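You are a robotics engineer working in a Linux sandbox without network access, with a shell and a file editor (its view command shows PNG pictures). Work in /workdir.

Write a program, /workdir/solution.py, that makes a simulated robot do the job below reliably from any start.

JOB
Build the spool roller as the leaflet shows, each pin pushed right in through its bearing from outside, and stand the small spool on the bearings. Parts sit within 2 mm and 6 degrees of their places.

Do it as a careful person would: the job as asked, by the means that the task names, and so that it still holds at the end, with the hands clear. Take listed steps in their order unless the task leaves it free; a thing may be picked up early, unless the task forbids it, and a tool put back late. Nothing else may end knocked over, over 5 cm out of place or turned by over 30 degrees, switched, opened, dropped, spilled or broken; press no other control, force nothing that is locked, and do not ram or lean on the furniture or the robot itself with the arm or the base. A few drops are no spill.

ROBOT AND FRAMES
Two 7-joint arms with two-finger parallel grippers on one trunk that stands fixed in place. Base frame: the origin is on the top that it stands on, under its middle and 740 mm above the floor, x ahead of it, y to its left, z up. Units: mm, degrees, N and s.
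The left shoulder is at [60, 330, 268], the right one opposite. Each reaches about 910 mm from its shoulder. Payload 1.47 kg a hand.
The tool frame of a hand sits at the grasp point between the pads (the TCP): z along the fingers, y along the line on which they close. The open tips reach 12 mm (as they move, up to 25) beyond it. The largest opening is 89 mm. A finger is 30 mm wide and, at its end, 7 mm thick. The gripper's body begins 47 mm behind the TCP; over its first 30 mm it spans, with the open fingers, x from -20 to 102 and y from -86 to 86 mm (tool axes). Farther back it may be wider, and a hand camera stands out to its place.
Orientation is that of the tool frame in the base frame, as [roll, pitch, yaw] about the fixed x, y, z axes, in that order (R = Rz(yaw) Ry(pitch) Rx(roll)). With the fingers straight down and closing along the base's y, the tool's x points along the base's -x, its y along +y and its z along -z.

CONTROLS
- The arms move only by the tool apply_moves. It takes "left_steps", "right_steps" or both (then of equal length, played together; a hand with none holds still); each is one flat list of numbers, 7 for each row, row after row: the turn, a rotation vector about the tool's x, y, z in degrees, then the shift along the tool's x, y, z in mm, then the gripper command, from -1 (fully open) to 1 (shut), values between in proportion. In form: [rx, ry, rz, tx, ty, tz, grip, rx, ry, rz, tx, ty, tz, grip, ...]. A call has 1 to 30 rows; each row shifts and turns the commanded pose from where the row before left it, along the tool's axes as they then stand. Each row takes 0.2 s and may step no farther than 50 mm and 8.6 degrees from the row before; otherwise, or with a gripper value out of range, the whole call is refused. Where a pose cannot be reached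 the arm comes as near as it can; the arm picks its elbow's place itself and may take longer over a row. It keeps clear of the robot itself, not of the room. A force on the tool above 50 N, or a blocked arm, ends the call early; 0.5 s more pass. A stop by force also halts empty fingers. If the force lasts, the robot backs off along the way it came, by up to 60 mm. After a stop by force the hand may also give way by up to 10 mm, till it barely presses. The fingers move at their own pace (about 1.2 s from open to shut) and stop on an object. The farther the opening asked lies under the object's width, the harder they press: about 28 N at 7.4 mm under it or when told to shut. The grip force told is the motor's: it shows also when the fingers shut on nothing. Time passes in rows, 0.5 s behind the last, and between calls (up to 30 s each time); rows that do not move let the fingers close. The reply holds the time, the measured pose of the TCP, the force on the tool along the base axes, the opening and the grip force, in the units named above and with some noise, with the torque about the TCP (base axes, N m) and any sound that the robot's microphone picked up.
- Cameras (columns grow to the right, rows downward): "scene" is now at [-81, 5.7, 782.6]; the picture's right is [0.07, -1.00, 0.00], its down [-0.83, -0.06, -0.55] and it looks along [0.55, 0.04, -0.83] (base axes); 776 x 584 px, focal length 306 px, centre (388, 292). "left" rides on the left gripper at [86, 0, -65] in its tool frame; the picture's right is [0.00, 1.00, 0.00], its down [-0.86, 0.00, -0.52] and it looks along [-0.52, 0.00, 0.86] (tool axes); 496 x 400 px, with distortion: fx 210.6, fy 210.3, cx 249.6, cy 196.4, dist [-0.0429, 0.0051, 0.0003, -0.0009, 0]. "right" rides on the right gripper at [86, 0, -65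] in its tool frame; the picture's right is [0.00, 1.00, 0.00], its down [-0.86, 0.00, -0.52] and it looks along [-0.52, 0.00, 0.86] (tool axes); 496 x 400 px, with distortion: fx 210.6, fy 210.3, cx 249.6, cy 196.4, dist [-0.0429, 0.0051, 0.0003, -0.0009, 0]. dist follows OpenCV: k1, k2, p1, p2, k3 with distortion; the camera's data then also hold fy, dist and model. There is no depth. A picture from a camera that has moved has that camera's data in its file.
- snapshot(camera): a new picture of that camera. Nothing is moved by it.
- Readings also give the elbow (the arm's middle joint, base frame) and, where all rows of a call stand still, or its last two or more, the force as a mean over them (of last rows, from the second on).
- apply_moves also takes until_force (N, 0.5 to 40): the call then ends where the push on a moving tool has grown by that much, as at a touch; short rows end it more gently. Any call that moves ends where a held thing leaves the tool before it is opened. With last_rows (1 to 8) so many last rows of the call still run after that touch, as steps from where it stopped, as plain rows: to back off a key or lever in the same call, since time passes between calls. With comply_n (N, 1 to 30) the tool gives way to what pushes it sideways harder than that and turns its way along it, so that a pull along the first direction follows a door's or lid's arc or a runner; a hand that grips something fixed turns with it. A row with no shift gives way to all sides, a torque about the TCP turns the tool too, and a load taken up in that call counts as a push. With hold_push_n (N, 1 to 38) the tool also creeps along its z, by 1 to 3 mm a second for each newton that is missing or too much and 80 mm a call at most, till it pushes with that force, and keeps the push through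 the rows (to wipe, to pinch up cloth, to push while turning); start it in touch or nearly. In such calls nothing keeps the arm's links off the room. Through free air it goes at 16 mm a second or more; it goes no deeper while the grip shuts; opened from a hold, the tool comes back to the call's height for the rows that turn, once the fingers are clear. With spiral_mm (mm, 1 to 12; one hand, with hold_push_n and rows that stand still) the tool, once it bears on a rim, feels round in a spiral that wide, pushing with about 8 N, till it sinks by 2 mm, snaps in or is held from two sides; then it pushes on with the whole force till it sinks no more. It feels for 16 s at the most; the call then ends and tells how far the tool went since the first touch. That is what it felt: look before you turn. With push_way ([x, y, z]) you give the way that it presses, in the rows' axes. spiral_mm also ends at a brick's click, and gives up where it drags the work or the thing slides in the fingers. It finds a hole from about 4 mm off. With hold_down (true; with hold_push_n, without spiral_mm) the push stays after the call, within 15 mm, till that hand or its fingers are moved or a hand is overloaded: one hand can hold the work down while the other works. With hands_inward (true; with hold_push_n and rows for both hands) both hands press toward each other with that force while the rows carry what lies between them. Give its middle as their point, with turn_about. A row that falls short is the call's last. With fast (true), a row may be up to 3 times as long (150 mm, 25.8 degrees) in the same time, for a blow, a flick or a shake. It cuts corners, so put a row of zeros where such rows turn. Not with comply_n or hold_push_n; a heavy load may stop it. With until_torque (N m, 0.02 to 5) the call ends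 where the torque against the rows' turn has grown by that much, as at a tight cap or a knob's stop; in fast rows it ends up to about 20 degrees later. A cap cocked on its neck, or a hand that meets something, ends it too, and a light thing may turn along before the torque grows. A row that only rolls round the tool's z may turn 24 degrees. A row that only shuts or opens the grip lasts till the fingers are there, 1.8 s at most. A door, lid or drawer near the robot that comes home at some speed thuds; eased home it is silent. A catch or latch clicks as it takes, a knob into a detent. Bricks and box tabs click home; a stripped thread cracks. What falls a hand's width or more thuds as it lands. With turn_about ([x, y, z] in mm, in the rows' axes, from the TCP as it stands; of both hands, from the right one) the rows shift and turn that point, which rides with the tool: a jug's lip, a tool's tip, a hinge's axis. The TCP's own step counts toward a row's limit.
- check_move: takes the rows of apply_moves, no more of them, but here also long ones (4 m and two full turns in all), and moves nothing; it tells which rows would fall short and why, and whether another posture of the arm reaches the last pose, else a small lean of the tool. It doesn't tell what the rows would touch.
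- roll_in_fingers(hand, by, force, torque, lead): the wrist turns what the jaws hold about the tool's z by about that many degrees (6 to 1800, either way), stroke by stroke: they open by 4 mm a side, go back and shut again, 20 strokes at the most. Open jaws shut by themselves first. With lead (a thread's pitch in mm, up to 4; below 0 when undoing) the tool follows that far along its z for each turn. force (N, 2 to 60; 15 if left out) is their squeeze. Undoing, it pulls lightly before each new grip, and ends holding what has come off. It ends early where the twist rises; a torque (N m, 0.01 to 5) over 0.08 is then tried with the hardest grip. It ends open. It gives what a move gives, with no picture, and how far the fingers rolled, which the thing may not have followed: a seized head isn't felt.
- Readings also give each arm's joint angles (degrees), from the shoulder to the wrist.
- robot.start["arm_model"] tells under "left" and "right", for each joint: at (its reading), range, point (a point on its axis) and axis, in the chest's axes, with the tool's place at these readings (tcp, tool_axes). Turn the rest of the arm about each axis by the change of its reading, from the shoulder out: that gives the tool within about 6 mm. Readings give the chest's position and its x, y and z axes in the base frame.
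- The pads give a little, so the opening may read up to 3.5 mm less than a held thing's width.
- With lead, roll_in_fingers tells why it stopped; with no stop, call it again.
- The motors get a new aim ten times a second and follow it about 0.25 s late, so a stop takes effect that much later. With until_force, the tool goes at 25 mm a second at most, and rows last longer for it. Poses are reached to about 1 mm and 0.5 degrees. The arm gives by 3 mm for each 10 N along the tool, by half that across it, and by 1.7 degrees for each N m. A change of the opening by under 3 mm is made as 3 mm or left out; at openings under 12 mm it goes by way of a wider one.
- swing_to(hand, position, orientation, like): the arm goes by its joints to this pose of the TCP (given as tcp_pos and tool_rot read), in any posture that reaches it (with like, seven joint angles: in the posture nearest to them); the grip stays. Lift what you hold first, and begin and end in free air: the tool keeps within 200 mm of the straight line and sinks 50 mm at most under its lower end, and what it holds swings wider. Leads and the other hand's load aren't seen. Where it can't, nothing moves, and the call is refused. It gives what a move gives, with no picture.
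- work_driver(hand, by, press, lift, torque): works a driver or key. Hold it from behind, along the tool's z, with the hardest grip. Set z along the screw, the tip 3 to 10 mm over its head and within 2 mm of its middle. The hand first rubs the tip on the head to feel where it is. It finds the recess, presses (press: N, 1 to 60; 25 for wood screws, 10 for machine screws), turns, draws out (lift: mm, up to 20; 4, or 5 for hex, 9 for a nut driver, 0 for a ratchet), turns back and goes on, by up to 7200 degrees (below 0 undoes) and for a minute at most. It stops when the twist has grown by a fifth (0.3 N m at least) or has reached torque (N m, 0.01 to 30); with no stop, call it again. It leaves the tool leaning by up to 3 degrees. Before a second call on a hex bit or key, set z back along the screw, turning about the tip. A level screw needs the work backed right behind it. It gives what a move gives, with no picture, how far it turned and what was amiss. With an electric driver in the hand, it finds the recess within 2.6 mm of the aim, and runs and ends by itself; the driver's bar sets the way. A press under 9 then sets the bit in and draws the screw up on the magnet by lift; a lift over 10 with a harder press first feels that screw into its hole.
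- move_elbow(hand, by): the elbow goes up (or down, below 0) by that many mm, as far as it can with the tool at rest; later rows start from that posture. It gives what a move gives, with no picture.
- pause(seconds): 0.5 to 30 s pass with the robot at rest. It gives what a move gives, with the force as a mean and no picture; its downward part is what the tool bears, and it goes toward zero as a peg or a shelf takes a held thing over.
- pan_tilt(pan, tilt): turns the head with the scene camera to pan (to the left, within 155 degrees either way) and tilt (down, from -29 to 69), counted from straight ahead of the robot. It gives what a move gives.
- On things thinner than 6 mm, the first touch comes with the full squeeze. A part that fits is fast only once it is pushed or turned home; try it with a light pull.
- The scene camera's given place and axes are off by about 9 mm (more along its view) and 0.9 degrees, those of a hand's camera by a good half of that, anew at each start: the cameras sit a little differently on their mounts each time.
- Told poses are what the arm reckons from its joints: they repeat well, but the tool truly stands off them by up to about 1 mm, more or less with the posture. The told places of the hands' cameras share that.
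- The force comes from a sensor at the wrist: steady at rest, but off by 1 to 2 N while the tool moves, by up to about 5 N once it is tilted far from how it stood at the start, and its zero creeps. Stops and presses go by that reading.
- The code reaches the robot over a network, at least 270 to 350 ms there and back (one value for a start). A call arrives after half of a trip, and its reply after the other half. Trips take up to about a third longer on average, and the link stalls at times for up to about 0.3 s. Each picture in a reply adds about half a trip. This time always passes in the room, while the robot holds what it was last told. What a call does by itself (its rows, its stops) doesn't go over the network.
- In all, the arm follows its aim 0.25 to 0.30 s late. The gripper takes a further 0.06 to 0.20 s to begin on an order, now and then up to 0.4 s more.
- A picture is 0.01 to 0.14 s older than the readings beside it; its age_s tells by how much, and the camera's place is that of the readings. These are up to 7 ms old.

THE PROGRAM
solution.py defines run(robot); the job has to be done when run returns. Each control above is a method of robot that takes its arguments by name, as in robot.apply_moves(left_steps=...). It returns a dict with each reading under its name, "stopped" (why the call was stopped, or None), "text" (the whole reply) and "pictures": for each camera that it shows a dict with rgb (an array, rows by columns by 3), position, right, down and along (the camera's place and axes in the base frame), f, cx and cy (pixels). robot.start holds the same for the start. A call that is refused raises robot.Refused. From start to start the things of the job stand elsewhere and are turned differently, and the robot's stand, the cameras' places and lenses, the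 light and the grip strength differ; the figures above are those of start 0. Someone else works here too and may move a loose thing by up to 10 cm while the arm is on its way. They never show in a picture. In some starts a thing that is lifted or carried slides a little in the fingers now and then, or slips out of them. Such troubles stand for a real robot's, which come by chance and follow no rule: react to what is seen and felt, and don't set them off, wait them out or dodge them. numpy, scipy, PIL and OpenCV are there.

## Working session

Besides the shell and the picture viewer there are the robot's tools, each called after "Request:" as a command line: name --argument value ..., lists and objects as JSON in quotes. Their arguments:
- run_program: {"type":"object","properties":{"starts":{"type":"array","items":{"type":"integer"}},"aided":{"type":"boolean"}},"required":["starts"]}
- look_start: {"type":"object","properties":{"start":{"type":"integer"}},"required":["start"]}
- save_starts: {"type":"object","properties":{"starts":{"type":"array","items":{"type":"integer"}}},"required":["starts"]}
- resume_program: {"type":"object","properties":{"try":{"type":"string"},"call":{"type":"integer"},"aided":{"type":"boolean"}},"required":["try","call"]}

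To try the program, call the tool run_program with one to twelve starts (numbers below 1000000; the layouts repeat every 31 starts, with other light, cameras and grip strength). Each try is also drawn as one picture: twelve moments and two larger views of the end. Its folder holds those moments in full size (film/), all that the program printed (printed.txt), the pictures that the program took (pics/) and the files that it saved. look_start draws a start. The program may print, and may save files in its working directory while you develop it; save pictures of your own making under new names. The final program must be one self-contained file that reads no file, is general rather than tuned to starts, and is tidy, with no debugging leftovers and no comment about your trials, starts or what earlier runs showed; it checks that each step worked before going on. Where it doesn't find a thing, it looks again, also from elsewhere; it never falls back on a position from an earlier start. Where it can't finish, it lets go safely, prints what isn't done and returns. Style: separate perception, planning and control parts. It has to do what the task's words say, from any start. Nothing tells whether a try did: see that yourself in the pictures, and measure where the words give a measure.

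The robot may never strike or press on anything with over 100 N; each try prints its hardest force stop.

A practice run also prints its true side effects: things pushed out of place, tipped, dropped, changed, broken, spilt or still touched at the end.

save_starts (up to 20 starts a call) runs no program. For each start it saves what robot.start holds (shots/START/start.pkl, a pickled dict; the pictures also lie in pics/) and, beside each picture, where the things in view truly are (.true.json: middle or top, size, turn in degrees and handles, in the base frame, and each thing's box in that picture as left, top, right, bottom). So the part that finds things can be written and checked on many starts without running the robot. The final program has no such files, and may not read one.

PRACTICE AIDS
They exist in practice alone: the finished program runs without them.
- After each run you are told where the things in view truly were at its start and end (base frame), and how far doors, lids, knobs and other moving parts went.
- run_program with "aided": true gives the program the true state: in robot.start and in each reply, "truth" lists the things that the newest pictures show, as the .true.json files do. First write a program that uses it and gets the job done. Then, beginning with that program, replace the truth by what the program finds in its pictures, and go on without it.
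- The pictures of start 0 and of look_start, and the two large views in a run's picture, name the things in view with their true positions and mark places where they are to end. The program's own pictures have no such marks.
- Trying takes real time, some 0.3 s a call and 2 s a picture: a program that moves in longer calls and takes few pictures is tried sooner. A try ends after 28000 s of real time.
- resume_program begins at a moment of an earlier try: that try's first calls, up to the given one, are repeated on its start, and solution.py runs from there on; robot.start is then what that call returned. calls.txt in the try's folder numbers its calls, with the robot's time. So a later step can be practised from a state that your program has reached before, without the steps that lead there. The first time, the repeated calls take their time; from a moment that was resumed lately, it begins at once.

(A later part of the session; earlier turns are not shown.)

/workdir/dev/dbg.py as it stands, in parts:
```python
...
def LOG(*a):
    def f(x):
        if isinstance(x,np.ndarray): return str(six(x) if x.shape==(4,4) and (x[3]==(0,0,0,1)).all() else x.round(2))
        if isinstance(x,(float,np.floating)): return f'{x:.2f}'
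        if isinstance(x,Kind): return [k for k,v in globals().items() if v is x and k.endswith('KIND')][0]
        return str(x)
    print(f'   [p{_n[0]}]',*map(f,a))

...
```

Request:
run_program --starts '[2,4,14,16,17,22,25,27]' --aided true

```text
start 2: the program ran to its end; ended at 1146 s after 623 calls; force stops 1, the hardest at 50 N; side effects: none; picture: runs/051_start2/film.png
truly, at the start (base frame, mm): roller base middle [499.0, 46.0, 22.0], turned 98.0 degrees; skate bearing middle [424.0, -319.0, 21.0], turned 100.0 degrees; axle pin middle [517.0, -302.0, 11.0], turned 100.0 degrees; skate bearing middle [414.0, -264.0, 21.0], turned 100.0 degrees; axle pin middle [507.0, -247.0, 11.0], turned 100.0 degrees; skate bearing middle [404.0, -209.0, 21.0], turned 100.0 degrees; axle pin middle [487.0, -194.0, 11.0], turned 100.0 degrees; skate bearing middle [394.0, -154.0, 21.0], turned 100.0 degrees; axle pin middle [477.0, -138.0, 11.0], turned 100.0 degrees; small spool middle [452.0, 358.0, 76.0], turned 89.0 degrees; roller parts tray middle [458.0, -227.0, 9.0], turned 100.0 degrees; leaflet middle [203.0, 36.0, 133.0], turned 95.0 degrees; small spool tray middle [452.0, 358.0, 8.0], turned 89.0 degrees
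truly, at the end (base frame, mm): roller base middle [498.0, 46.0, 22.0], turned 179.0 degrees; axle pin middle [458.0, 18.0, 26.0], turned 179.0 degrees; skate bearing middle [538.0, 24.0, 26.0], turned 179.0 degrees; axle pin middle [538.0, 16.0, 26.0], turned 179.0 degrees; skate bearing middle [458.0, 25.0, 25.0], turned -1.0 degrees; small spool middle [498.0, 45.0, 96.0], turned -1.0 degrees; small spool tray middle [454.0, 357.0, 8.0], turned 89.0 degrees; roller parts tray middle [458.0, -228.0, 9.0], turned 100.0 degrees
[call 58] Setback injected drop above BEARING [459.  25. 101.]
[call 58] Setback: the right hand has lost what it held.
[call 106] Setback injected drop lift BEARING [ 414. -265.  102.]
[call 106] Setback: the right hand has lost what it held.
[call 129]    heard 129 heard: thud
[call 130] Setback injected drop mid BEARING [ 500. -151.  161.]
[call 130] Setback: the right hand has lost what it held.
[call 454]    stop 454 stopped in row 3 (right hand): the force on the tool passed its limit at 50 N (the readings are from after the stop); the commande
[call 485] Setback: the fingers are not on the pin.

start 4: the program ran to its end; ended at 1058 s after 564 calls; force stops 0; side effects: none; picture: runs/051_start4/film.png
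truly, at the start (base frame, mm): roller base middle [494.0, 28.0, 22.0], turned 119.0 degrees; skate bearing middle [401.0, -303.0, 21.0], turned 93.0 degrees; axle pin middle [496.0, -299.0, 11.0], turned 93.0 degrees; skate bearing middle [399.0, -248.0, 21.0], turned 93.0 degrees; axle pin middle [493.0, -243.0, 11.0], turned 93.0 degrees; skate bearing middle [396.0, -192.0, 21.0], turned 93.0 degrees; axle pin middle [481.0, -187.0, 11.0], turned 93.0 degrees; skate bearing middle [393.0, -136.0, 21.0], turned 93.0 degrees; axle pin middle [478.0, -131.0, 11.0], turned 93.0 degrees; small spool middle [500.0, 346.0, 76.0], turned 64.0 degrees; leaflet middle [189.0, 26.0, 133.0], turned 83.0 degrees; roller parts tray middle [447.0, -217.0, 9.0], turned 93.0 degrees
truly, at the end (base frame, mm): roller base middle [494.0, 35.0, 22.0], turned -180.0 degrees; skate bearing middle [534.0, 56.0, 25.0], turned -180.0 degrees; axle pin middle [454.0, 7.0, 26.0], turned 0.0 degrees; skate bearing middle [534.0, 14.0, 25.0], turned 180.0 degrees; axle pin middle [534.0, 7.0, 26.0], turned -180.0 degrees; axle pin middle [454.0, 63.0, 26.0], turned -180.0 degrees; skate bearing middle [454.0, 15.0, 26.0], turned 0.0 degrees; axle pin middle [534.0, 64.0, 26.0], turned -180.0 degrees; small spool middle [494.0, 36.0, 96.0], turned 0.0 degrees; small spool tray middle [500.0, 346.0, 8.0], turned 64.0 degrees; roller parts tray middle [447.0, -217.0, 9.0], turned 93.0 degrees; leaflet middle [189.0, 26.0, 133.0], turned 83.0 degrees
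[call 55] Setback injected drop lift BEARING [ 392. -137.  102.]
[call 55] Setback: the right hand has lost what it held.
[call 193] Setback injected drop lift PIN [ 474. -300.  101.]
[call 193] Setback: the right hand has lost what it held.
[call 237]    heard 237 heard: thud
[call 238] Setback injected drop mid PIN [ 575. -212.  136.]
[call 238] Setback: the right hand has lost what it held.
[call 275] Setback: the fingers had no room at the pin.

start 14: the program ran to its end; ended at 1073 s after 567 calls; force stops 0; side effects: none; picture: runs/051_start14/film.png
truly, at the start (base frame, mm): roller base middle [475.0, 36.0, 22.0], turned 49.0 degrees; skate bearing middle [142.0, -144.0, 21.0], turned 44.0 degrees; axle pin middle [207.0, -212.0, 11.0], turned 44.0 degrees; skate bearing middle [182.0, -105.0, 21.0], turned 44.0 degrees; axle pin middle [248.0, -174.0, 11.0], turned 44.0 degrees; skate bearing middle [222.0, -66.0, 21.0], turned 44.0 degrees; axle pin middle [281.0, -128.0, 11.0], turned 44.0 degrees; skate bearing middle [263.0, -28.0, 21.0], turned 44.0 degrees; axle pin middle [322.0, -89.0, 11.0], turned 44.0 degrees; small spool middle [631.0, 261.0, 76.0], turned 70.0 degrees; leaflet middle [219.0, 239.0, 133.0], turned 54.0 degrees; roller parts tray middle [237.0, -122.0, 9.0], turned 44.0 degrees; small spool tray middle [631.0, 261.0, 8.0], turned 70.0 degrees
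truly, at the end (base frame, mm): roller base middle [443.0, 35.0, 22.0], turned 0.0 degrees; skate bearing middle [483.0, 56.0, 26.0], turned -179.0 degrees; axle pin middle [403.0, 64.0, 26.0], turned 0.0 degrees; skate bearing middle [483.0, 15.0, 26.0], turned -180.0 degrees; axle pin middle [403.0, 7.0, 26.0], turned -180.0 degrees; skate bearing middle [403.0, 56.0, 26.0], turned 1.0 degrees; axle pin middle [483.0, 7.0, 26.0], turned 0.0 degrees; skate bearing middle [403.0, 14.0, 26.0], turned 1.0 degrees; axle pin middle [483.0, 64.0, 26.0], turned -179.0 degrees; small spool middle [443.0, 35.0, 96.0], turned 0.0 degrees; small spool tray middle [629.0, 261.0, 8.0], turned 70.0 degrees; leaflet middle [219.0, 239.0, 133.0], turned 54.0 degrees
[call 87] Setback injected drop above BEARING [405.  57. 103.]
[call 87] Setback: the right hand has lost what it held.
[call 136]    stop 136 stopped in row 1 (left hand): the held thing left the tool; the commanded pose is now the measured one
[call 136] Setback: the left hand did not get there: stopped in row 1 (left hand): the held thing left the tool; the commanded pose is now th
[call 356] Setback injected drop above PIN [403. 103.  95.]
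[call 356] Setback: the left hand has lost what it held.
[call 456]    heard 456 heard: thud
[call 457] Setback injected drop mid PIN [407. -33. 140.]
[call 457] Setback: the left hand has lost what it held.

start 16: the program ran to its end; ended at 996 s after 548 calls; force stops 0; side effects: none; picture: runs/051_start16/film.png
truly, at the start (base frame, mm): roller base middle [505.0, -25.0, 22.0], turned 59.0 degrees; skate bearing middle [386.0, -406.0, 21.0], turned 89.0 degrees; axle pin middle [481.0, -407.0, 11.0], turned 89.0 degrees; skate bearing middle [387.0, -350.0, 21.0], turned 89.0 degrees; axle pin middle [482.0, -351.0, 11.0], turned 89.0 degrees; skate bearing middle [387.0, -294.0, 21.0], turned 89.0 degrees; axle pin middle [472.0, -295.0, 11.0], turned 89.0 degrees; skate bearing middle [388.0, -238.0, 21.0], turned 89.0 degrees; axle pin middle [473.0, -239.0, 11.0], turned 89.0 degrees; small spool middle [459.0, 216.0, 76.0], turned 71.0 degrees; roller parts tray middle [437.0, -322.0, 9.0], turned 89.0 degrees; small spool tray middle [459.0, 216.0, 8.0], turned 71.0 degrees; leaflet middle [180.0, -14.0, 133.0], turned 97.0 degrees
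truly, at the end (base frame, mm): roller base middle [534.0, -89.0, 22.0], turned -175.0 degrees; skate bearing middle [496.0, -114.0, 26.0], turned 5.0 degrees; axle pin middle [571.0, -57.0, 26.0], turned 5.0 degrees; axle pin middle [491.0, -64.0, 26.0], turned 5.0 degrees; skate bearing middle [575.0, -105.0, 26.0], turned -175.0 degrees; axle pin middle [497.0, -121.0, 26.0], turned 5.0 degrees; axle pin middle [576.0, -113.0, 26.0], turned -175.0 degrees; small spool middle [534.0, -88.0, 96.0], turned 5.0 degrees; roller parts tray middle [436.0, -322.0, 9.0], turned 89.0 degrees; small spool tray middle [458.0, 214.0, 8.0], turned 71.0 degrees
[call 355] Setback injected drop lift PIN [ 494. -239.  100.]
[call 355] Setback: the right hand has lost what it held.
[call 433] Setback injected drop lift PIN [376.  17.  88.]
[call 433] Setback: the right hand has lost what it held.

start 17: the program ran to its end; ended at 845 s after 474 calls; force stops 0; side effects: none; picture: runs/051_start17/film.png
truly, at the start (base frame, mm): roller base middle [506.0, -23.0, 22.0], turned 93.0 degrees; skate bearing middle [422.0, -386.0, 21.0], turned 98.0 degrees; axle pin middle [516.0, -373.0, 11.0], turned 98.0 degrees; skate bearing middle [414.0, -330.0, 21.0], turned 98.0 degrees; axle pin middle [508.0, -317.0, 11.0], turned 98.0 degrees; skate bearing middle [406.0, -275.0, 21.0], turned 98.0 degrees; axle pin middle [490.0, -263.0, 11.0], turned 98.0 degrees; skate bearing middle [399.0, -219.0, 21.0], turned 98.0 degrees; axle pin middle [483.0, -208.0, 11.0], turned 98.0 degrees; small spool middle [492.0, 235.0, 76.0], turned 103.0 degrees; roller parts tray middle [460.0, -296.0, 9.0], turned 98.0 degrees; leaflet middle [204.0, -13.0,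 133.0], turned 90.0 degrees; small spool tray middle [492.0, 235.0, 8.0], turned 103.0 degrees
truly, at the end (base frame, mm): roller base middle [479.0, -62.0, 22.0], turned -151.0 degrees; axle pin middle [501.0, -18.0, 26.0], turned 29.0 degrees; skate bearing middle [434.0, -64.0, 25.0], turned -152.0 degrees; axle pin middle [431.0, -57.0, 26.0], turned 29.0 degrees; skate bearing middle [525.0, -62.0, 26.0], turned -151.0 degrees; axle pin middle [458.0, -106.0, 26.0], turned 29.0 degrees; skate bearing middle [505.0, -25.0, 25.0], turned -151.0 degrees; axle pin middle [529.0, -68.0, 26.0], turned 29.0 degrees; small spool middle [480.0, -63.0, 96.0], turned 29.0 degrees; roller parts tray middle [460.0, -296.0, 9.0], turned 98.0 degrees; small spool tray middle [491.0, 235.0, 8.0], turned 103.0 degrees
[call 52]    stop 52 stopped in row 5 (right hand): the held thing left the tool; the commanded pose is now the measured one
[call 52] Setback: the right hand did not get there: stopped in row 5 (right hand): the held thing left the tool; the commanded pose is now 
[call 78] Setback injected drop above BEARING [453. -86. 102.]
[call 78] Setback: the right hand has lost what it held.
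[call 157]    heard 157 heard: thud
[call 158] Setback injected drop mid BEARING [ 501. -128.  154.]
[call 158] Setback: the right hand has lost what it held.
[call 370]    stop 370 stopped in row 3 (left hand): the arm was blocked; the commanded pose is now the measured one

start 22: the program ran to its end; ended at 1074 s after 593 calls; force stops 0; side effects: none; picture: runs/051_start22/film.png
truly, at the start (base frame, mm): roller base middle [445.0, -80.0, 22.0], turned 97.0 degrees; skate bearing middle [399.0, -406.0, 21.0], turned 90.0 degrees; axle pin middle [494.0, -407.0, 11.0], turned 90.0 degrees; skate bearing middle [399.0, -350.0, 21.0], turned 90.0 degrees; axle pin middle [494.0, -351.0, 11.0], turned 90.0 degrees; skate bearing middle [399.0, -294.0, 21.0], turned 90.0 degrees; axle pin middle [484.0, -295.0, 11.0], turned 90.0 degrees; skate bearing middle [400.0, -238.0, 21.0], turned 90.0 degrees; axle pin middle [485.0, -239.0, 11.0], turned 90.0 degrees; small spool middle [481.0, 258.0, 76.0], turned 68.0 degrees; small spool tray middle [481.0, 258.0, 8.0], turned 68.0 degrees; leaflet middle [179.0, -23.0, 133.0], turned 92.0 degrees; roller parts tray middle [449.0, -323.0, 9.0], turned 90.0 degrees
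truly, at the end (base frame, mm): roller base middle [445.0, -99.0, 22.0], turned 1.0 degrees; axle pin middle [485.0, -70.0, 26.0], turned 1.0 degrees; skate bearing middle [405.0, -80.0, 26.0], turned -179.0 degrees; axle pin middle [405.0, -72.0, 26.0], turned 1.0 degrees; skate bearing middle [485.0, -119.0, 26.0], turned 1.0 degrees; axle pin middle [406.0, -129.0, 26.0], turned 1.0 degrees; skate bearing middle [485.0, -78.0, 26.0], turned -179.0 degrees; axle pin middle [486.0, -127.0, 26.0], turned 1.0 degrees; small spool middle [445.0, -100.0, 96.0], turned 1.0 degrees; small spool tray middle [479.0, 258.0, 8.0], turned 68.0 degrees; roller parts tray middle [450.0, -323.0, 9.0], turned 89.0 degrees
[call 58] Setback injected drop above BEARING [ 404. -100.  102.]
[call 58] Setback: the right hand has lost what it held.
[call 81]    heard 81 heard: thud
[call 82] Setback injected drop mid BEARING [ 425. -198.  146.]
[call 82] Setback: the right hand has lost what it held.
[call 125] Setback: the fingers shut to 0 mm on the bearing.
[call 173]    heard 173 heard: thud
[call 174] Setback injected drop mid BEARING [ 527. -172.  144.]
[call 174] Setback: the right hand has lost what it held.

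start 25: the program ran to its end; ended at 1077 s after 580 calls; force stops 0; side effects: none; picture: runs/051_start25/film.png
truly, at the start (base frame, mm): roller base middle [517.0, 155.0, 22.0], turned 97.0 degrees; skate bearing middle [401.0, -197.0, 21.0], turned 86.0 degrees; axle pin middle [495.0, -204.0, 11.0], turned 86.0 degrees; skate bearing middle [405.0, -141.0, 21.0], turned 86.0 degrees; axle pin middle [499.0, -148.0, 11.0], turned 86.0 degrees; skate bearing middle [408.0, -85.0, 21.0], turned 86.0 degrees; axle pin middle [493.0, -91.0, 11.0], turned 86.0 degrees; skate bearing middle [412.0, -30.0, 21.0], turned 86.0 degrees; axle pin middle [497.0, -35.0, 11.0], turned 86.0 degrees; small spool middle [478.0, 419.0, 76.0], turned 114.0 degrees; leaflet middle [229.0, 141.0, 133.0], turned 92.0 degrees; roller parts tray middle [456.0, -117.0, 9.0], turned 86.0 degrees; small spool tray middle [478.0, 419.0, 8.0], turned 114.0 degrees
truly, at the end (base frame, mm): roller base middle [526.0, 174.0, 22.0], turned 149.0 degrees; skate bearing middle [570.0, 171.0, 26.0], turned 149.0 degrees; skate bearing middle [503.0, 213.0, 25.0], turned -31.0 degrees; axle pin middle [506.0, 220.0, 26.0], turned 149.0 degrees; axle pin middle [574.0, 177.0, 26.0], turned 149.0 degrees; small spool middle [526.0, 175.0, 96.0], turned -31.0 degrees; small spool tray middle [479.0, 417.0, 8.0], turned 113.0 degrees; roller parts tray middle [455.0, -117.0, 9.0], turned 86.0 degrees
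[call 170]    stop 170 stopped (right hand): the held thing left the tool; the commanded pose is now the measured one
[call 170]    heard 170 heard: thud
[call 170] Setback: the right arm did not swing through: stopped (right hand): the held thing left the tool; the commanded pose is now the me
[call 211] Setback injected drop lift PIN [ 428. -212.   96.]
[call 211] Setback: the right hand has lost what it held.
[call 308]    heard 308 heard: thud
[call 309] Setback injected drop mid PIN [513. -13. 143.]
[call 309] Setback: the right hand has lost what it held.
[call 403]    heard 403 heard: thud
[call 404] Setback injected drop mid PIN [543.   0. 145.]
[call 404] Setback: the left hand has lost what it held.
[call 548]    stop 548 stopped in row 7 (left hand): the held thing left the tool; the commanded pose is now the measured one
[call 548] Setback: the left hand did not get there: stopped in row 7 (left hand): the held thing left the tool; the commanded pose is now th

start 27: the program ran to its end; ended at 978 s after 523 calls; force stops 0; side effects: none; picture: runs/051_start27/film.png
truly, at the start (base frame, mm): roller base middle [473.0, 55.0, 22.0], turned 105.0 degrees; skate bearing middle [414.0, -292.0, 21.0], turned 90.0 degrees; axle pin middle [509.0, -292.0, 11.0], turned 90.0 degrees; skate bearing middle [415.0, -236.0, 21.0], turned 90.0 degrees; axle pin middle [510.0, -236.0, 11.0], turned 90.0 degrees; skate bearing middle [415.0, -180.0, 21.0], turned 90.0 degrees; axle pin middle [500.0, -180.0, 11.0], turned 90.0 degrees; skate bearing middle [415.0, -124.0, 21.0], turned 90.0 degrees; axle pin middle [500.0, -124.0, 11.0], turned 90.0 degrees; small spool middle [486.0, 354.0, 76.0], turned 92.0 degrees; leaflet middle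 [221.0, 39.0, 133.0], turned 83.0 degrees; roller parts tray middle [465.0, -208.0, 9.0], turned 90.0 degrees; small spool tray middle [486.0, 354.0, 8.0], turned 92.0 degrees
truly, at the end (base frame, mm): roller base middle [475.0, 38.0, 22.0], turned -177.0 degrees; skate bearing middle [513.0, 60.0, 26.0], turned -177.0 degrees; axle pin middle [436.0, 8.0, 26.0], turned -177.0 degrees; skate bearing middle [516.0, 19.0, 26.0], turned -177.0 degrees; axle pin middle [516.0, 12.0, 26.0], turned -177.0 degrees; skate bearing middle [434.0, 57.0, 26.0], turned 3.0 degrees; axle pin middle [433.0, 65.0, 26.0], turned -177.0 degrees; skate bearing middle [436.0, 15.0, 26.0], turned 3.0 degrees; axle pin middle [513.0, 68.0, 26.0], turned -177.0 degrees; small spool middle [475.0, 38.0, 96.0], turned 3.0 degrees; small spool tray middle [485.0, 354.0, 8.0], turned 92.0 degrees; roller parts tray middle [465.0, -209.0, 9.0], turned 90.0 degrees
[call 57]    heard 57 heard: thud
[call 58] Setback injected drop mid BEARING [432. -54. 146.]
[call 58] Setback: the right hand has lost what it held.
[call 99] Setback injected drop lift BEARING [441. -61.  84.]
[call 99] Setback: the right hand has lost what it held.
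[call 146] Setback injected drop low BEARING [ 620. -379.   65.]
[call 146] Setback: the right hand has lost what it held.
```

```bash
cd /workdir; grep -c "injected" runs/051_*/log.txt; for r in runs/051_*; do echo $r rooms: $(grep -o "room [-0-9.]*" $r/log.txt | awk '{print int($2)}' | sort -n | head -8 | tr '\n' ' ') merits: $(grep -o "\] go [-0-9.]*" $r/log.txt | awk '{print int($3)}' | sort -n | head -6 | tr '\n' ' '); done; grep -B14 -A32 "stop 454" runs/051_start2/log.txt | grep -v "\] go \|KIND\|teal\|pocket\|racked" | sed 's/  */ /g' | cut -c1-170; echo; grep -B22 -A8 "not on the pin" runs/051_start2/log.txt | grep -v "\] go \|KIND\|teal\|pocket\|racked" | sed 's/  */ /g' | cut -c1-170; echo;  grep -B6 -A3 "stop 370" runs/051_start17/log.txt | sed 's/  */ /g' | cut -c1-170; grep -A22 "stop 548" runs/051_start25/log.txt | grep -v "\] go " | sed 's/  */ /g' | cut -c1-150
```

```text
runs/051_start14/log.txt:3
runs/051_start16/log.txt:2
runs/051_start17/log.txt:2
runs/051_start2/log.txt:3
runs/051_start22/log.txt:3
runs/051_start25/log.txt:3
runs/051_start27/log.txt:3
runs/051_start4/log.txt:3
runs/051_start14 rooms: 26 29 29 29 29 30 30 30 merits: 16 23 24 24 25 27
runs/051_start16 rooms: 17 17 24 24 25 25 25 25 merits: 17 17 18 19 19 20
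runs/051_start17 rooms: 18 25 27 27 27 29 29 30 merits: 20 23 24 24 25 27
runs/051_start2 rooms: 26 27 29 29 30 30 30 30 merits: 3 18 21 21 24 24
runs/051_start22 rooms: 29 29 30 30 30 30 30 30 merits: 19 19 19 19 19 19
runs/051_start25 rooms: 3 7 17 23 29 29 30 30 merits: 8 23 25 25 25 25
runs/051_start27 rooms: 24 26 29 29 30 30 30 30 merits: 24 24 28 29 29 29
runs/051_start4 rooms: 0 21 26 28 29 29 29 29 merits: 21 23 27 29 29 29
 [p64] pin in 0 0 11.06 [10.49 0.58 0.19 -0.21 0.51 -0.25] [-0.1 1.1 -0.7]
 [p64] press 0.82 16.60 [40.5 63.4 26.1] [ 40.7 -47.6 25.2] [ 0. 1. -0.] [ 0. -0. -0.]
 [p64] press 1.23 11.34 [39.3 61.1 25.8] [ 41.1 -44.6 26.3] [0. 1. 0.] [ 1. -1. -0.]
 [p64] press 5.43 10.67 [39.9 60.7 25.6] [ 40.6 -44.3 25.9] [0. 5. 1.] [ 0. -4. 1.]
 [p64] press 7.67 10.30 [40.3 60.5 25.3] [ 40.7 -44.2 25.9] [ 1. 7. -0.] [-1. -7. 1.]
 [p64] press 11.76 9.93 [41.1 60.5 25.3] [ 41. -43.8 26. ] [-0. 12. -0.] [ -1. -11. 2.]
 [p64] press 13.93 7.00 [40.8 58.9 26. ] [ 41.8 -42.5 26. ] [ 0. 12. 0.] [ -1. -14. 3.]
 [p64] press 16.87 6.73 [40.9 58.8 25.9] [ 41.8 -42.4 26. ] [-0. 16. 1.] [ 0. -17. 1.]
 [p64] press 20.08 6.63 [41.1 58.7 26. ] [ 41.8 -42.3 25.9] [-1. 20. 2.] [ 0. -19. 2.]
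 [p64] press 22.94 3.10 [40.7 55.5 26.2] [ 41.9 -42. 25.7] [-0. 20. 1.] [ 0. -23. 2.]
 [p64] press 25.87 2.77 [40.5 55.3 26.2] [ 42. -41.8 25.8] [-0. 24. 1.] [ 1. -26. 2.]
 [p64] press 29.61 2.71 [40.5 55.3 26.1] [ 41.9 -41.8 25.8] [-3. 28. 3.] [ 1. -30. 2.]
 [p64] press 32.67 2.37 [40.7 55.3 26.1] [ 41.8 -41.5 25.9] [-3. 32. 3.] [ 2. -33. 1.]
 [p64] press 35.99 2.18 [40.9 55.2 25.8] [ 41.7 -41.4 25.8] [-3. 35. 3.] [ 0. -36. 2.]
 stop 454 stopped in row 3 (right hand): the force on the tool passed its limit at 50 N (the readings are from after the stop); the commanded pose is now the measured one
== inspect [] t 828.8 call 456
 [p64] route left [540. 380. 340. 180. 0. 0.] [ 76.27 10.12 -88.8 97.45 10.21 82.45 -13.86] [0 0] room 30.00
 [p64] route right [472.46 44.68 115. 180. 0.07 0. ] [ 42.26 23.59 -0. 105.09 0. 51.32 42.19] [0 0] room 30.00
 [p65] standout (-1, -1) -0.25 0.93 [-0.11 0. ]
 [p65] standout (-1, 1) 7.75 0.48 [-6.22 0. ]
 [p65] standout (1, -1) -0.25 0.83 [-0.08 0. ]
 [p65] standout (1, 1) 0.25 0.77 [-0.36 0. ]
== press_again [(-1, 1)] t 836.7 call 460
 [p65] route right [ 440. -380. 340. 180. 0. 0.] [ -7.52 -18.46 0.03 117.23 0.01 81.23 -7.51] [0 0] room 30.00
 [p65] route left [463.72 133.19 96.04 120.13 118.5 -15.81] [ 33.97 5.66 -12.3 136.01 26.52 35.93 89.74] [ 0 40] room 30.00
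 [p66] route right [ 461.79 -23.68 93.21 -114.29 115.95 21.96] [ 40.9 12.71 -7.87 129.17 39.88 31.57 91.02] [ 0 40] room 30.00
 [p66] press 1.27 10.33 [-40.4 57.3 26.3] [-40.6 -47.1 25.7] [1. 1. 0.] [ 0. -0. -0.]
 [p66] press 1.45 4.33 [-40. 54.3 26.4] [-39.7 -44.1 26. ] [ 0. 1. -0.] [-0. -1. -0.]
 [p66] press 1.87 -1.97 [-40. 50.9 25.8] [-40. -41.2 25.9] [ 0. 1. -0.] [-0. -2. -0.]
 [p66] press 6.41 -2.33 [-39.5 50.8 25.8] [-39.9 -41. 25.8] [-0. 6. 1.] [-2. -6. 1.]
 [p66] press 11.70 -2.55 [-38.2 50.7 25.7] [-39.8 -40.9 25.6] [ 1. 10. 2.] [ -3. -11. 3.]
 [p66] press 13.92 -3.89 [-38.9 50.1 26.6] [-38.5 -40.1 25.7] [ 1. 13. 2.] [ -2. -14. 2.]
 [p66] press 18.22 -4.22 [-38.8 49.9 26.5] [-38.6 -40. 25.7] [ 1. 17. 3.] [ -2. -18. 2.]
 [p66] press 22.69 -4.59 [-38.9 49.6 26.4] [-38.5 -40. 25.7] [ 0. 22. 4.] [ -2. -22. 3.]
 [p66] press 26.46 -4.79 [-38.9 49.4 26.3] [-38.5 -39.9 25.7] [ 1. 25. 5.] [ -3. -26. 4.]
 [p66] press 30.11 -5.21 [-38.6 49. 26.6] [-38.4 -39.9 25.7] [ 1. 29. 4.] [ -2. -30. 4.]

 [p65] standout (1, 1) 0.25 0.77 [-0.36 0. ]
== press_again [(-1, 1)] t 836.7 call 460
 [p65] route right [ 440. -380. 340. 180. 0. 0.] [ -7.52 -18.46 0.03 117.23 0.01 81.23 -7.51] [0 0] room 30.00
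 [p65] route left [463.72 133.19 96.04 120.13 118.5 -15.81] [ 33.97 5.66 -12.3 136.01 26.52 35.93 89.74] [ 0 40] room 30.00
 [p66] route right [ 461.79 -23.68 93.21 -114.29 115.95 21.96] [ 40.9 12.71 -7.87 129.17 39.88 31.57 91.02] [ 0 40] room 30.00
 [p66] press 1.27 10.33 [-40.4 57.3 26.3] [-40.6 -47.1 25.7] [1. 1. 0.] [ 0. -0. -0.]
 [p66] press 1.45 4.33 [-40. 54.3 26.4] [-39.7 -44.1 26. ] [ 0. 1. -0.] [-0. -1. -0.]
 [p66] press 1.87 -1.97 [-40. 50.9 25.8] [-40. -41.2 25.9] [ 0. 1. -0.] [-0. -2. -0.]
 [p66] press 6.41 -2.33 [-39.5 50.8 25.8] [-39.9 -41. 25.8] [-0. 6. 1.] [-2. -6. 1.]
 [p66] press 11.70 -2.55 [-38.2 50.7 25.7] [-39.8 -40.9 25.6] [ 1. 10. 2.] [ -3. -11. 3.]
 [p66] press 13.92 -3.89 [-38.9 50.1 26.6] [-38.5 -40.1 25.7] [ 1. 13. 2.] [ -2. -14. 2.]
 [p66] press 18.22 -4.22 [-38.8 49.9 26.5] [-38.6 -40. 25.7] [ 1. 17. 3.] [ -2. -18. 2.]
 [p66] press 22.69 -4.59 [-38.9 49.6 26.4] [-38.5 -40. 25.7] [ 0. 22. 4.] [ -2. -22. 3.]
 [p66] press 26.46 -4.79 [-38.9 49.4 26.3] [-38.5 -39.9 25.7] [ 1. 25. 5.] [ -3. -26. 4.]
 [p66] press 30.11 -5.21 [-38.6 49. 26.6] [-38.4 -39.9 25.7] [ 1. 29. 4.] [ -2. -30. 4.]
 [p66] press 35.09 -5.18 [-38.7 48.7 26.5] [-38.4 -40.2 25.7] [ 1. 34. 7.] [ -1. -34. 3.]
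 [p66] press 37.70 -5.41 [-38.6 48.7 26.5] [-38.3 -40. 25.7] [ 3. 37. 5.] [ -2. -38. 3.]
 [p66] press 34.53 -15.15 [-37.8 43.9 28.5] [-39.5 -35. 25.9] [ 4. 34. 5.] [ -0. -35. 1.]
Setback: the fingers are not on the pin.
== recover [] t 885.5 call 485
== inspect [] t 888.3 call 486
 [p66] route left [540. 380. 340. 180. 0. 0.] [ 76.27 10.12 -88.8 97.45 10.21 82.45 -13.86] [0 0] room 30.00
 [p66] route right [473.09 52.39 115. 179.99 -1.36 -0. ] [ 42.79 24.59 -0. 103.57 0. 51.85 43.64] [0 0] room 29.91

 [p53] press 39.72 2.97 [-38.9 55.2 24.7] [-39.1 -41.9 27.1] [ 3. 39. 4.] [ 1. -40. 1.]
 [p53] press 42.03 2.87 [-39.2 55.4 24.8] [-38.9 -41.5 26.6] [ 2. 38. 3.] [ 1. -42. 2.]
 [p53] press 42.14 2.92 [-39.6 56.1 24.7] [-39.1 -40.9 27.4] [ 3. 39. 4.] [ 1. -42. 2.]
 [p53] press 42.40 2.51 [-40.1 56.5 25.1] [-40. -40.1 25.9] [ 2. 38. 3.] [ 1. -42. 2.]
 [p53] press 43.34 2.39 [-40.5 57.3 25. ] [-39.7 -39.2 26.5] [ 3. 39. 4.] [ 1. -43. 2.]
 [p53] press 41.74 -1.70 [-41.8 55.9 25.6] [-40.5 -36.5 26. ] [ 1. 38. 4.] [ 2. -42. 1.]
 stop 370 stopped in row 3 (left hand): the arm was blocked; the commanded pose is now the measured one
== inspect [] t 649.2 call 372
 [p53] go 30.00 0
 [p53] route left [440. 380. 340. 180. 0. 0.] [ -7.51 -18.5 -0.01 117.28 -0. 81.23 -7.52] [0 0] room 30.00
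 stop 548 stopped in row 7 (left hand): the held thing left the tool; the commanded pose is now the measured one
Setback: the left hand did not get there: stopped in row 7 (left hand): the held thing left the tool; the commanded pose is now the measured one.
== recover [] t 1007.1 call 548
== survey [] t 1011.8 call 550
 [p83] route left [540. 460. 340. 180. 0. 0.] [ 51.72 11.05 -73.87 94.02 10.7 82.99 -23.17] [40 0] room 30.00
 [p84] base 0.80 [536.88 169.38 0. 0. 0. 148.66]
 [p84] spool 0.84 [486.29 411.96 75.5 0. 0. 109.46]
== stand_spool [] t 1019.9 call 555
== fetch_spool [] t 1019.9 call 555
 [p84] route left [475.92 416.78 222.5 103.94 146.96 0. ] [-11.81 -8.03 0.01 126.7 0. 61.32 97.66] [0 0] room 29.89
 [p85] SPOOL_KIND 0.73 0.90 [481.63 418.52 75.34 -0.14 -0.23 113.51]
 [p85] grasp [ 0.07 -0.03 0.04 -0.07 0.3 0.11] 46.10 [ 0.9 0.2 -0.3]
 [p85] route left [578.51 259.6 188.43 173.31 -48.62 -0. ] [ 7.73 12.17 -0.01 108.55 0.01 59.28 -23.62] [40 40] room 30.00
 [p86] BASE_KIND 0.81 0.94 [526.27 173.49 0.46 -0.1 -0.15 -31.03]
 [p86] spool fit True 0.87 [-0.25 0.07 1. 0.12 -0. 0.11]
 [p86] spool down [-0.05 -0.81 -0.35 -0.04 -0.17 -0.33] [-0.1 0.4 -3.1]
 [p87] spool fit False 0.95 [-0.16 0.81 -0.66 -0.45 0. 0.13]
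 [p87] BASE_KIND 0.77 0.95 [526. 173.15 -0.58 -0.34 0.05 -30.75]
 [p87] spool [-0.3 0.76 0.38 -0.17 -0.12 -0.15]
== recover [] t 1066.9 call 577
```

View /workdir/runs/051_start2/film.png

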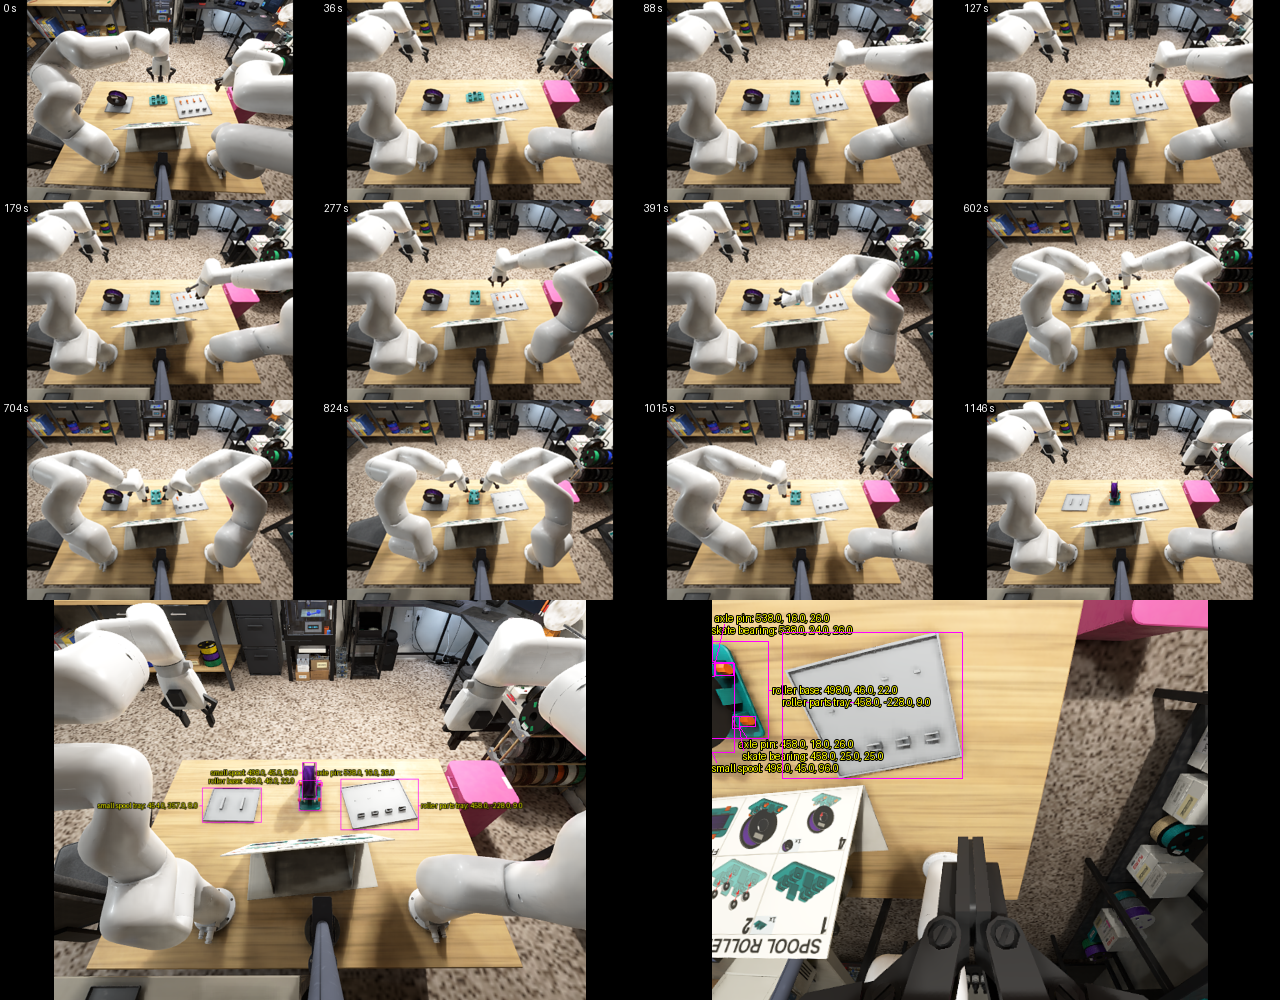

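```bash
cd /workdir && ls && wc -l src/* && cat dev/mk.sh && cat dev/dbg.py && grep -c "LOG(" src/*.py
```

```text
bak
dev
pics
runs
shots
solution.py
src
start0
tab.py
   166 src/a_geometry.py
   132 src/b_models.py
   197 src/c_picture.py
   505 src/d_find.py
   447 src/e_plan.py
   226 src/f_control.py
   651 src/g_job.py
  2324 total
cd /workdir; cat src/[a-z]_*.py dev/dbg.py $1 > solution.py; python -c "import ast;ast.parse(open(\"solution.py\").read())"
import pickle as _pk,sys,linecache
np.set_printoptions(precision=2,suppress=True,linewidth=170)
_n=[0]
import builtins as _b
_logf=open('log.txt','w')
def print(*a):
    _b.print(*a,file=_logf,flush=True)
    if a and isinstance(a[0],str) and (a[0].startswith(('Setback','Not done','   stop','   heard'))): _b.print(f'[call {_c[0]}]',*[str(x)[:130] for x in a])
def _wrap_look():
    old=Picture.__init__
    def init(self,data,tool=None,opening=None,mount=None,load=None):
        old(self,data,tool,opening,mount,load)
        _n[0]+=1; self.n=_n[0]
        if mount is CAMERA_MOUNT and sys._getframe(1).f_lineno and 'camera_mount' in linecache.getline(sys._getframe(1).f_code.co_filename,sys._getframe(1).f_lineno): _n[0]-=1; return
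        if SAVE: _pk.dump(dict(data=data,tool=tool,opening=opening,mount=mount,load=None if load is None else ([k for k in ('PIN','SPOOL','BEARING') if globals()[k] is load[0]][0],load[1])),open(f'p{_n[0]:03d}.pkl','wb'))
    Picture.__init__=init
SAVE=True
_wrap_look()
def six(T): return np.r_[T[:3,3],rotation_vector(T)].round(2)
_TR=[None]
def truths(reply):
    T={}
    for t in reply.get('truth',[]): T.setdefault(t['name'],[]).append(t)
    return T

def LOG(*a):
    def f(x):
        if isinstance(x,np.ndarray): return str(six(x) if x.shape==(4,4) and (x[3]==(0,0,0,1)).all() else x.round(2))
        if isinstance(x,(float,np.floating)): return f'{x:.2f}'
        if isinstance(x,Kind): return [k for k,v in globals().items() if v is x and k.endswith('KIND')][0]
        return str(x)
    print(f'   [p{_n[0]}]',*map(f,a))

def _trace():
    for name in ('inspect','move_base','fetch_bearing','fit_bearing','fetch_pin','fit_pin','press_again','fetch_spool','stand_spool','survey','recover','fetch_stray','put_down','find_stray'):
        def make(name,old):
            def f(self,*a,**k):
                print('==',name,[x for x in a if isinstance(x,(tuple,list))],'t',self.link.reply['time_s'],'call',_c[0]);return old(self,*a,**k)
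            return f
        if hasattr(Job,name): setattr(Job,name,make(name,getattr(Job,name)))
    oc,os_=Link.call,Link.snapshot
    def call(self,*a,**k):
        try: r=oc(self,*a,**k)
        except Refusal as e: print('   refused',str(e)[:260]); raise
        _c[0]+=1
        if r and 'on the row' not in r: print('   stop',_c[0],r)
        for l in self.reply['text'].split('\n'):
            if 'sound' in l.lower() or 'heard' in l: print('   heard',_c[0],l[:150])
        return r
    def snap(self,c):
        self.call('pause',seconds=0.5); full=self.robot.snapshot(camera=c); _c[0]+=1
        if 'truth' in full: _pk.dump(full['truth'],open(f't{_n[0]+1:03d}.pkl','wb')); _TR[0]=full['truth']
        return full['pictures'][c]
    Link.call,Link.snapshot=call,snap
_c=[0]
_trace()

def _truth_log():
    old=SmallPart.measure
    def measure(self,pictures,place,bench):
        r=old(self,pictures,place,bench)
        T=[t for t in (_TR[0] or []) if self.name in t['name'] and norm(np.array(t['centre'][:2])-place[:2])<30]
        print('      measured',None if r is None else r.round(1),'truth',[(t['centre'],t['yaw'],t['tilt']) for t in T])
        return r
    SmallPart.measure=measure
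_truth_log()
_run=run
def run(robot):
    if 'scene' not in robot.start.get('pictures',{}):
        robot.start['pictures']=robot.snapshot(camera='scene')['pictures']; _c[0]+=1
    _run(robot)
src/a_geometry.py:0
src/b_models.py:0
src/c_picture.py:0
src/d_find.py:12
src/e_plan.py:2
src/f_control.py:2
src/g_job.py:9
```

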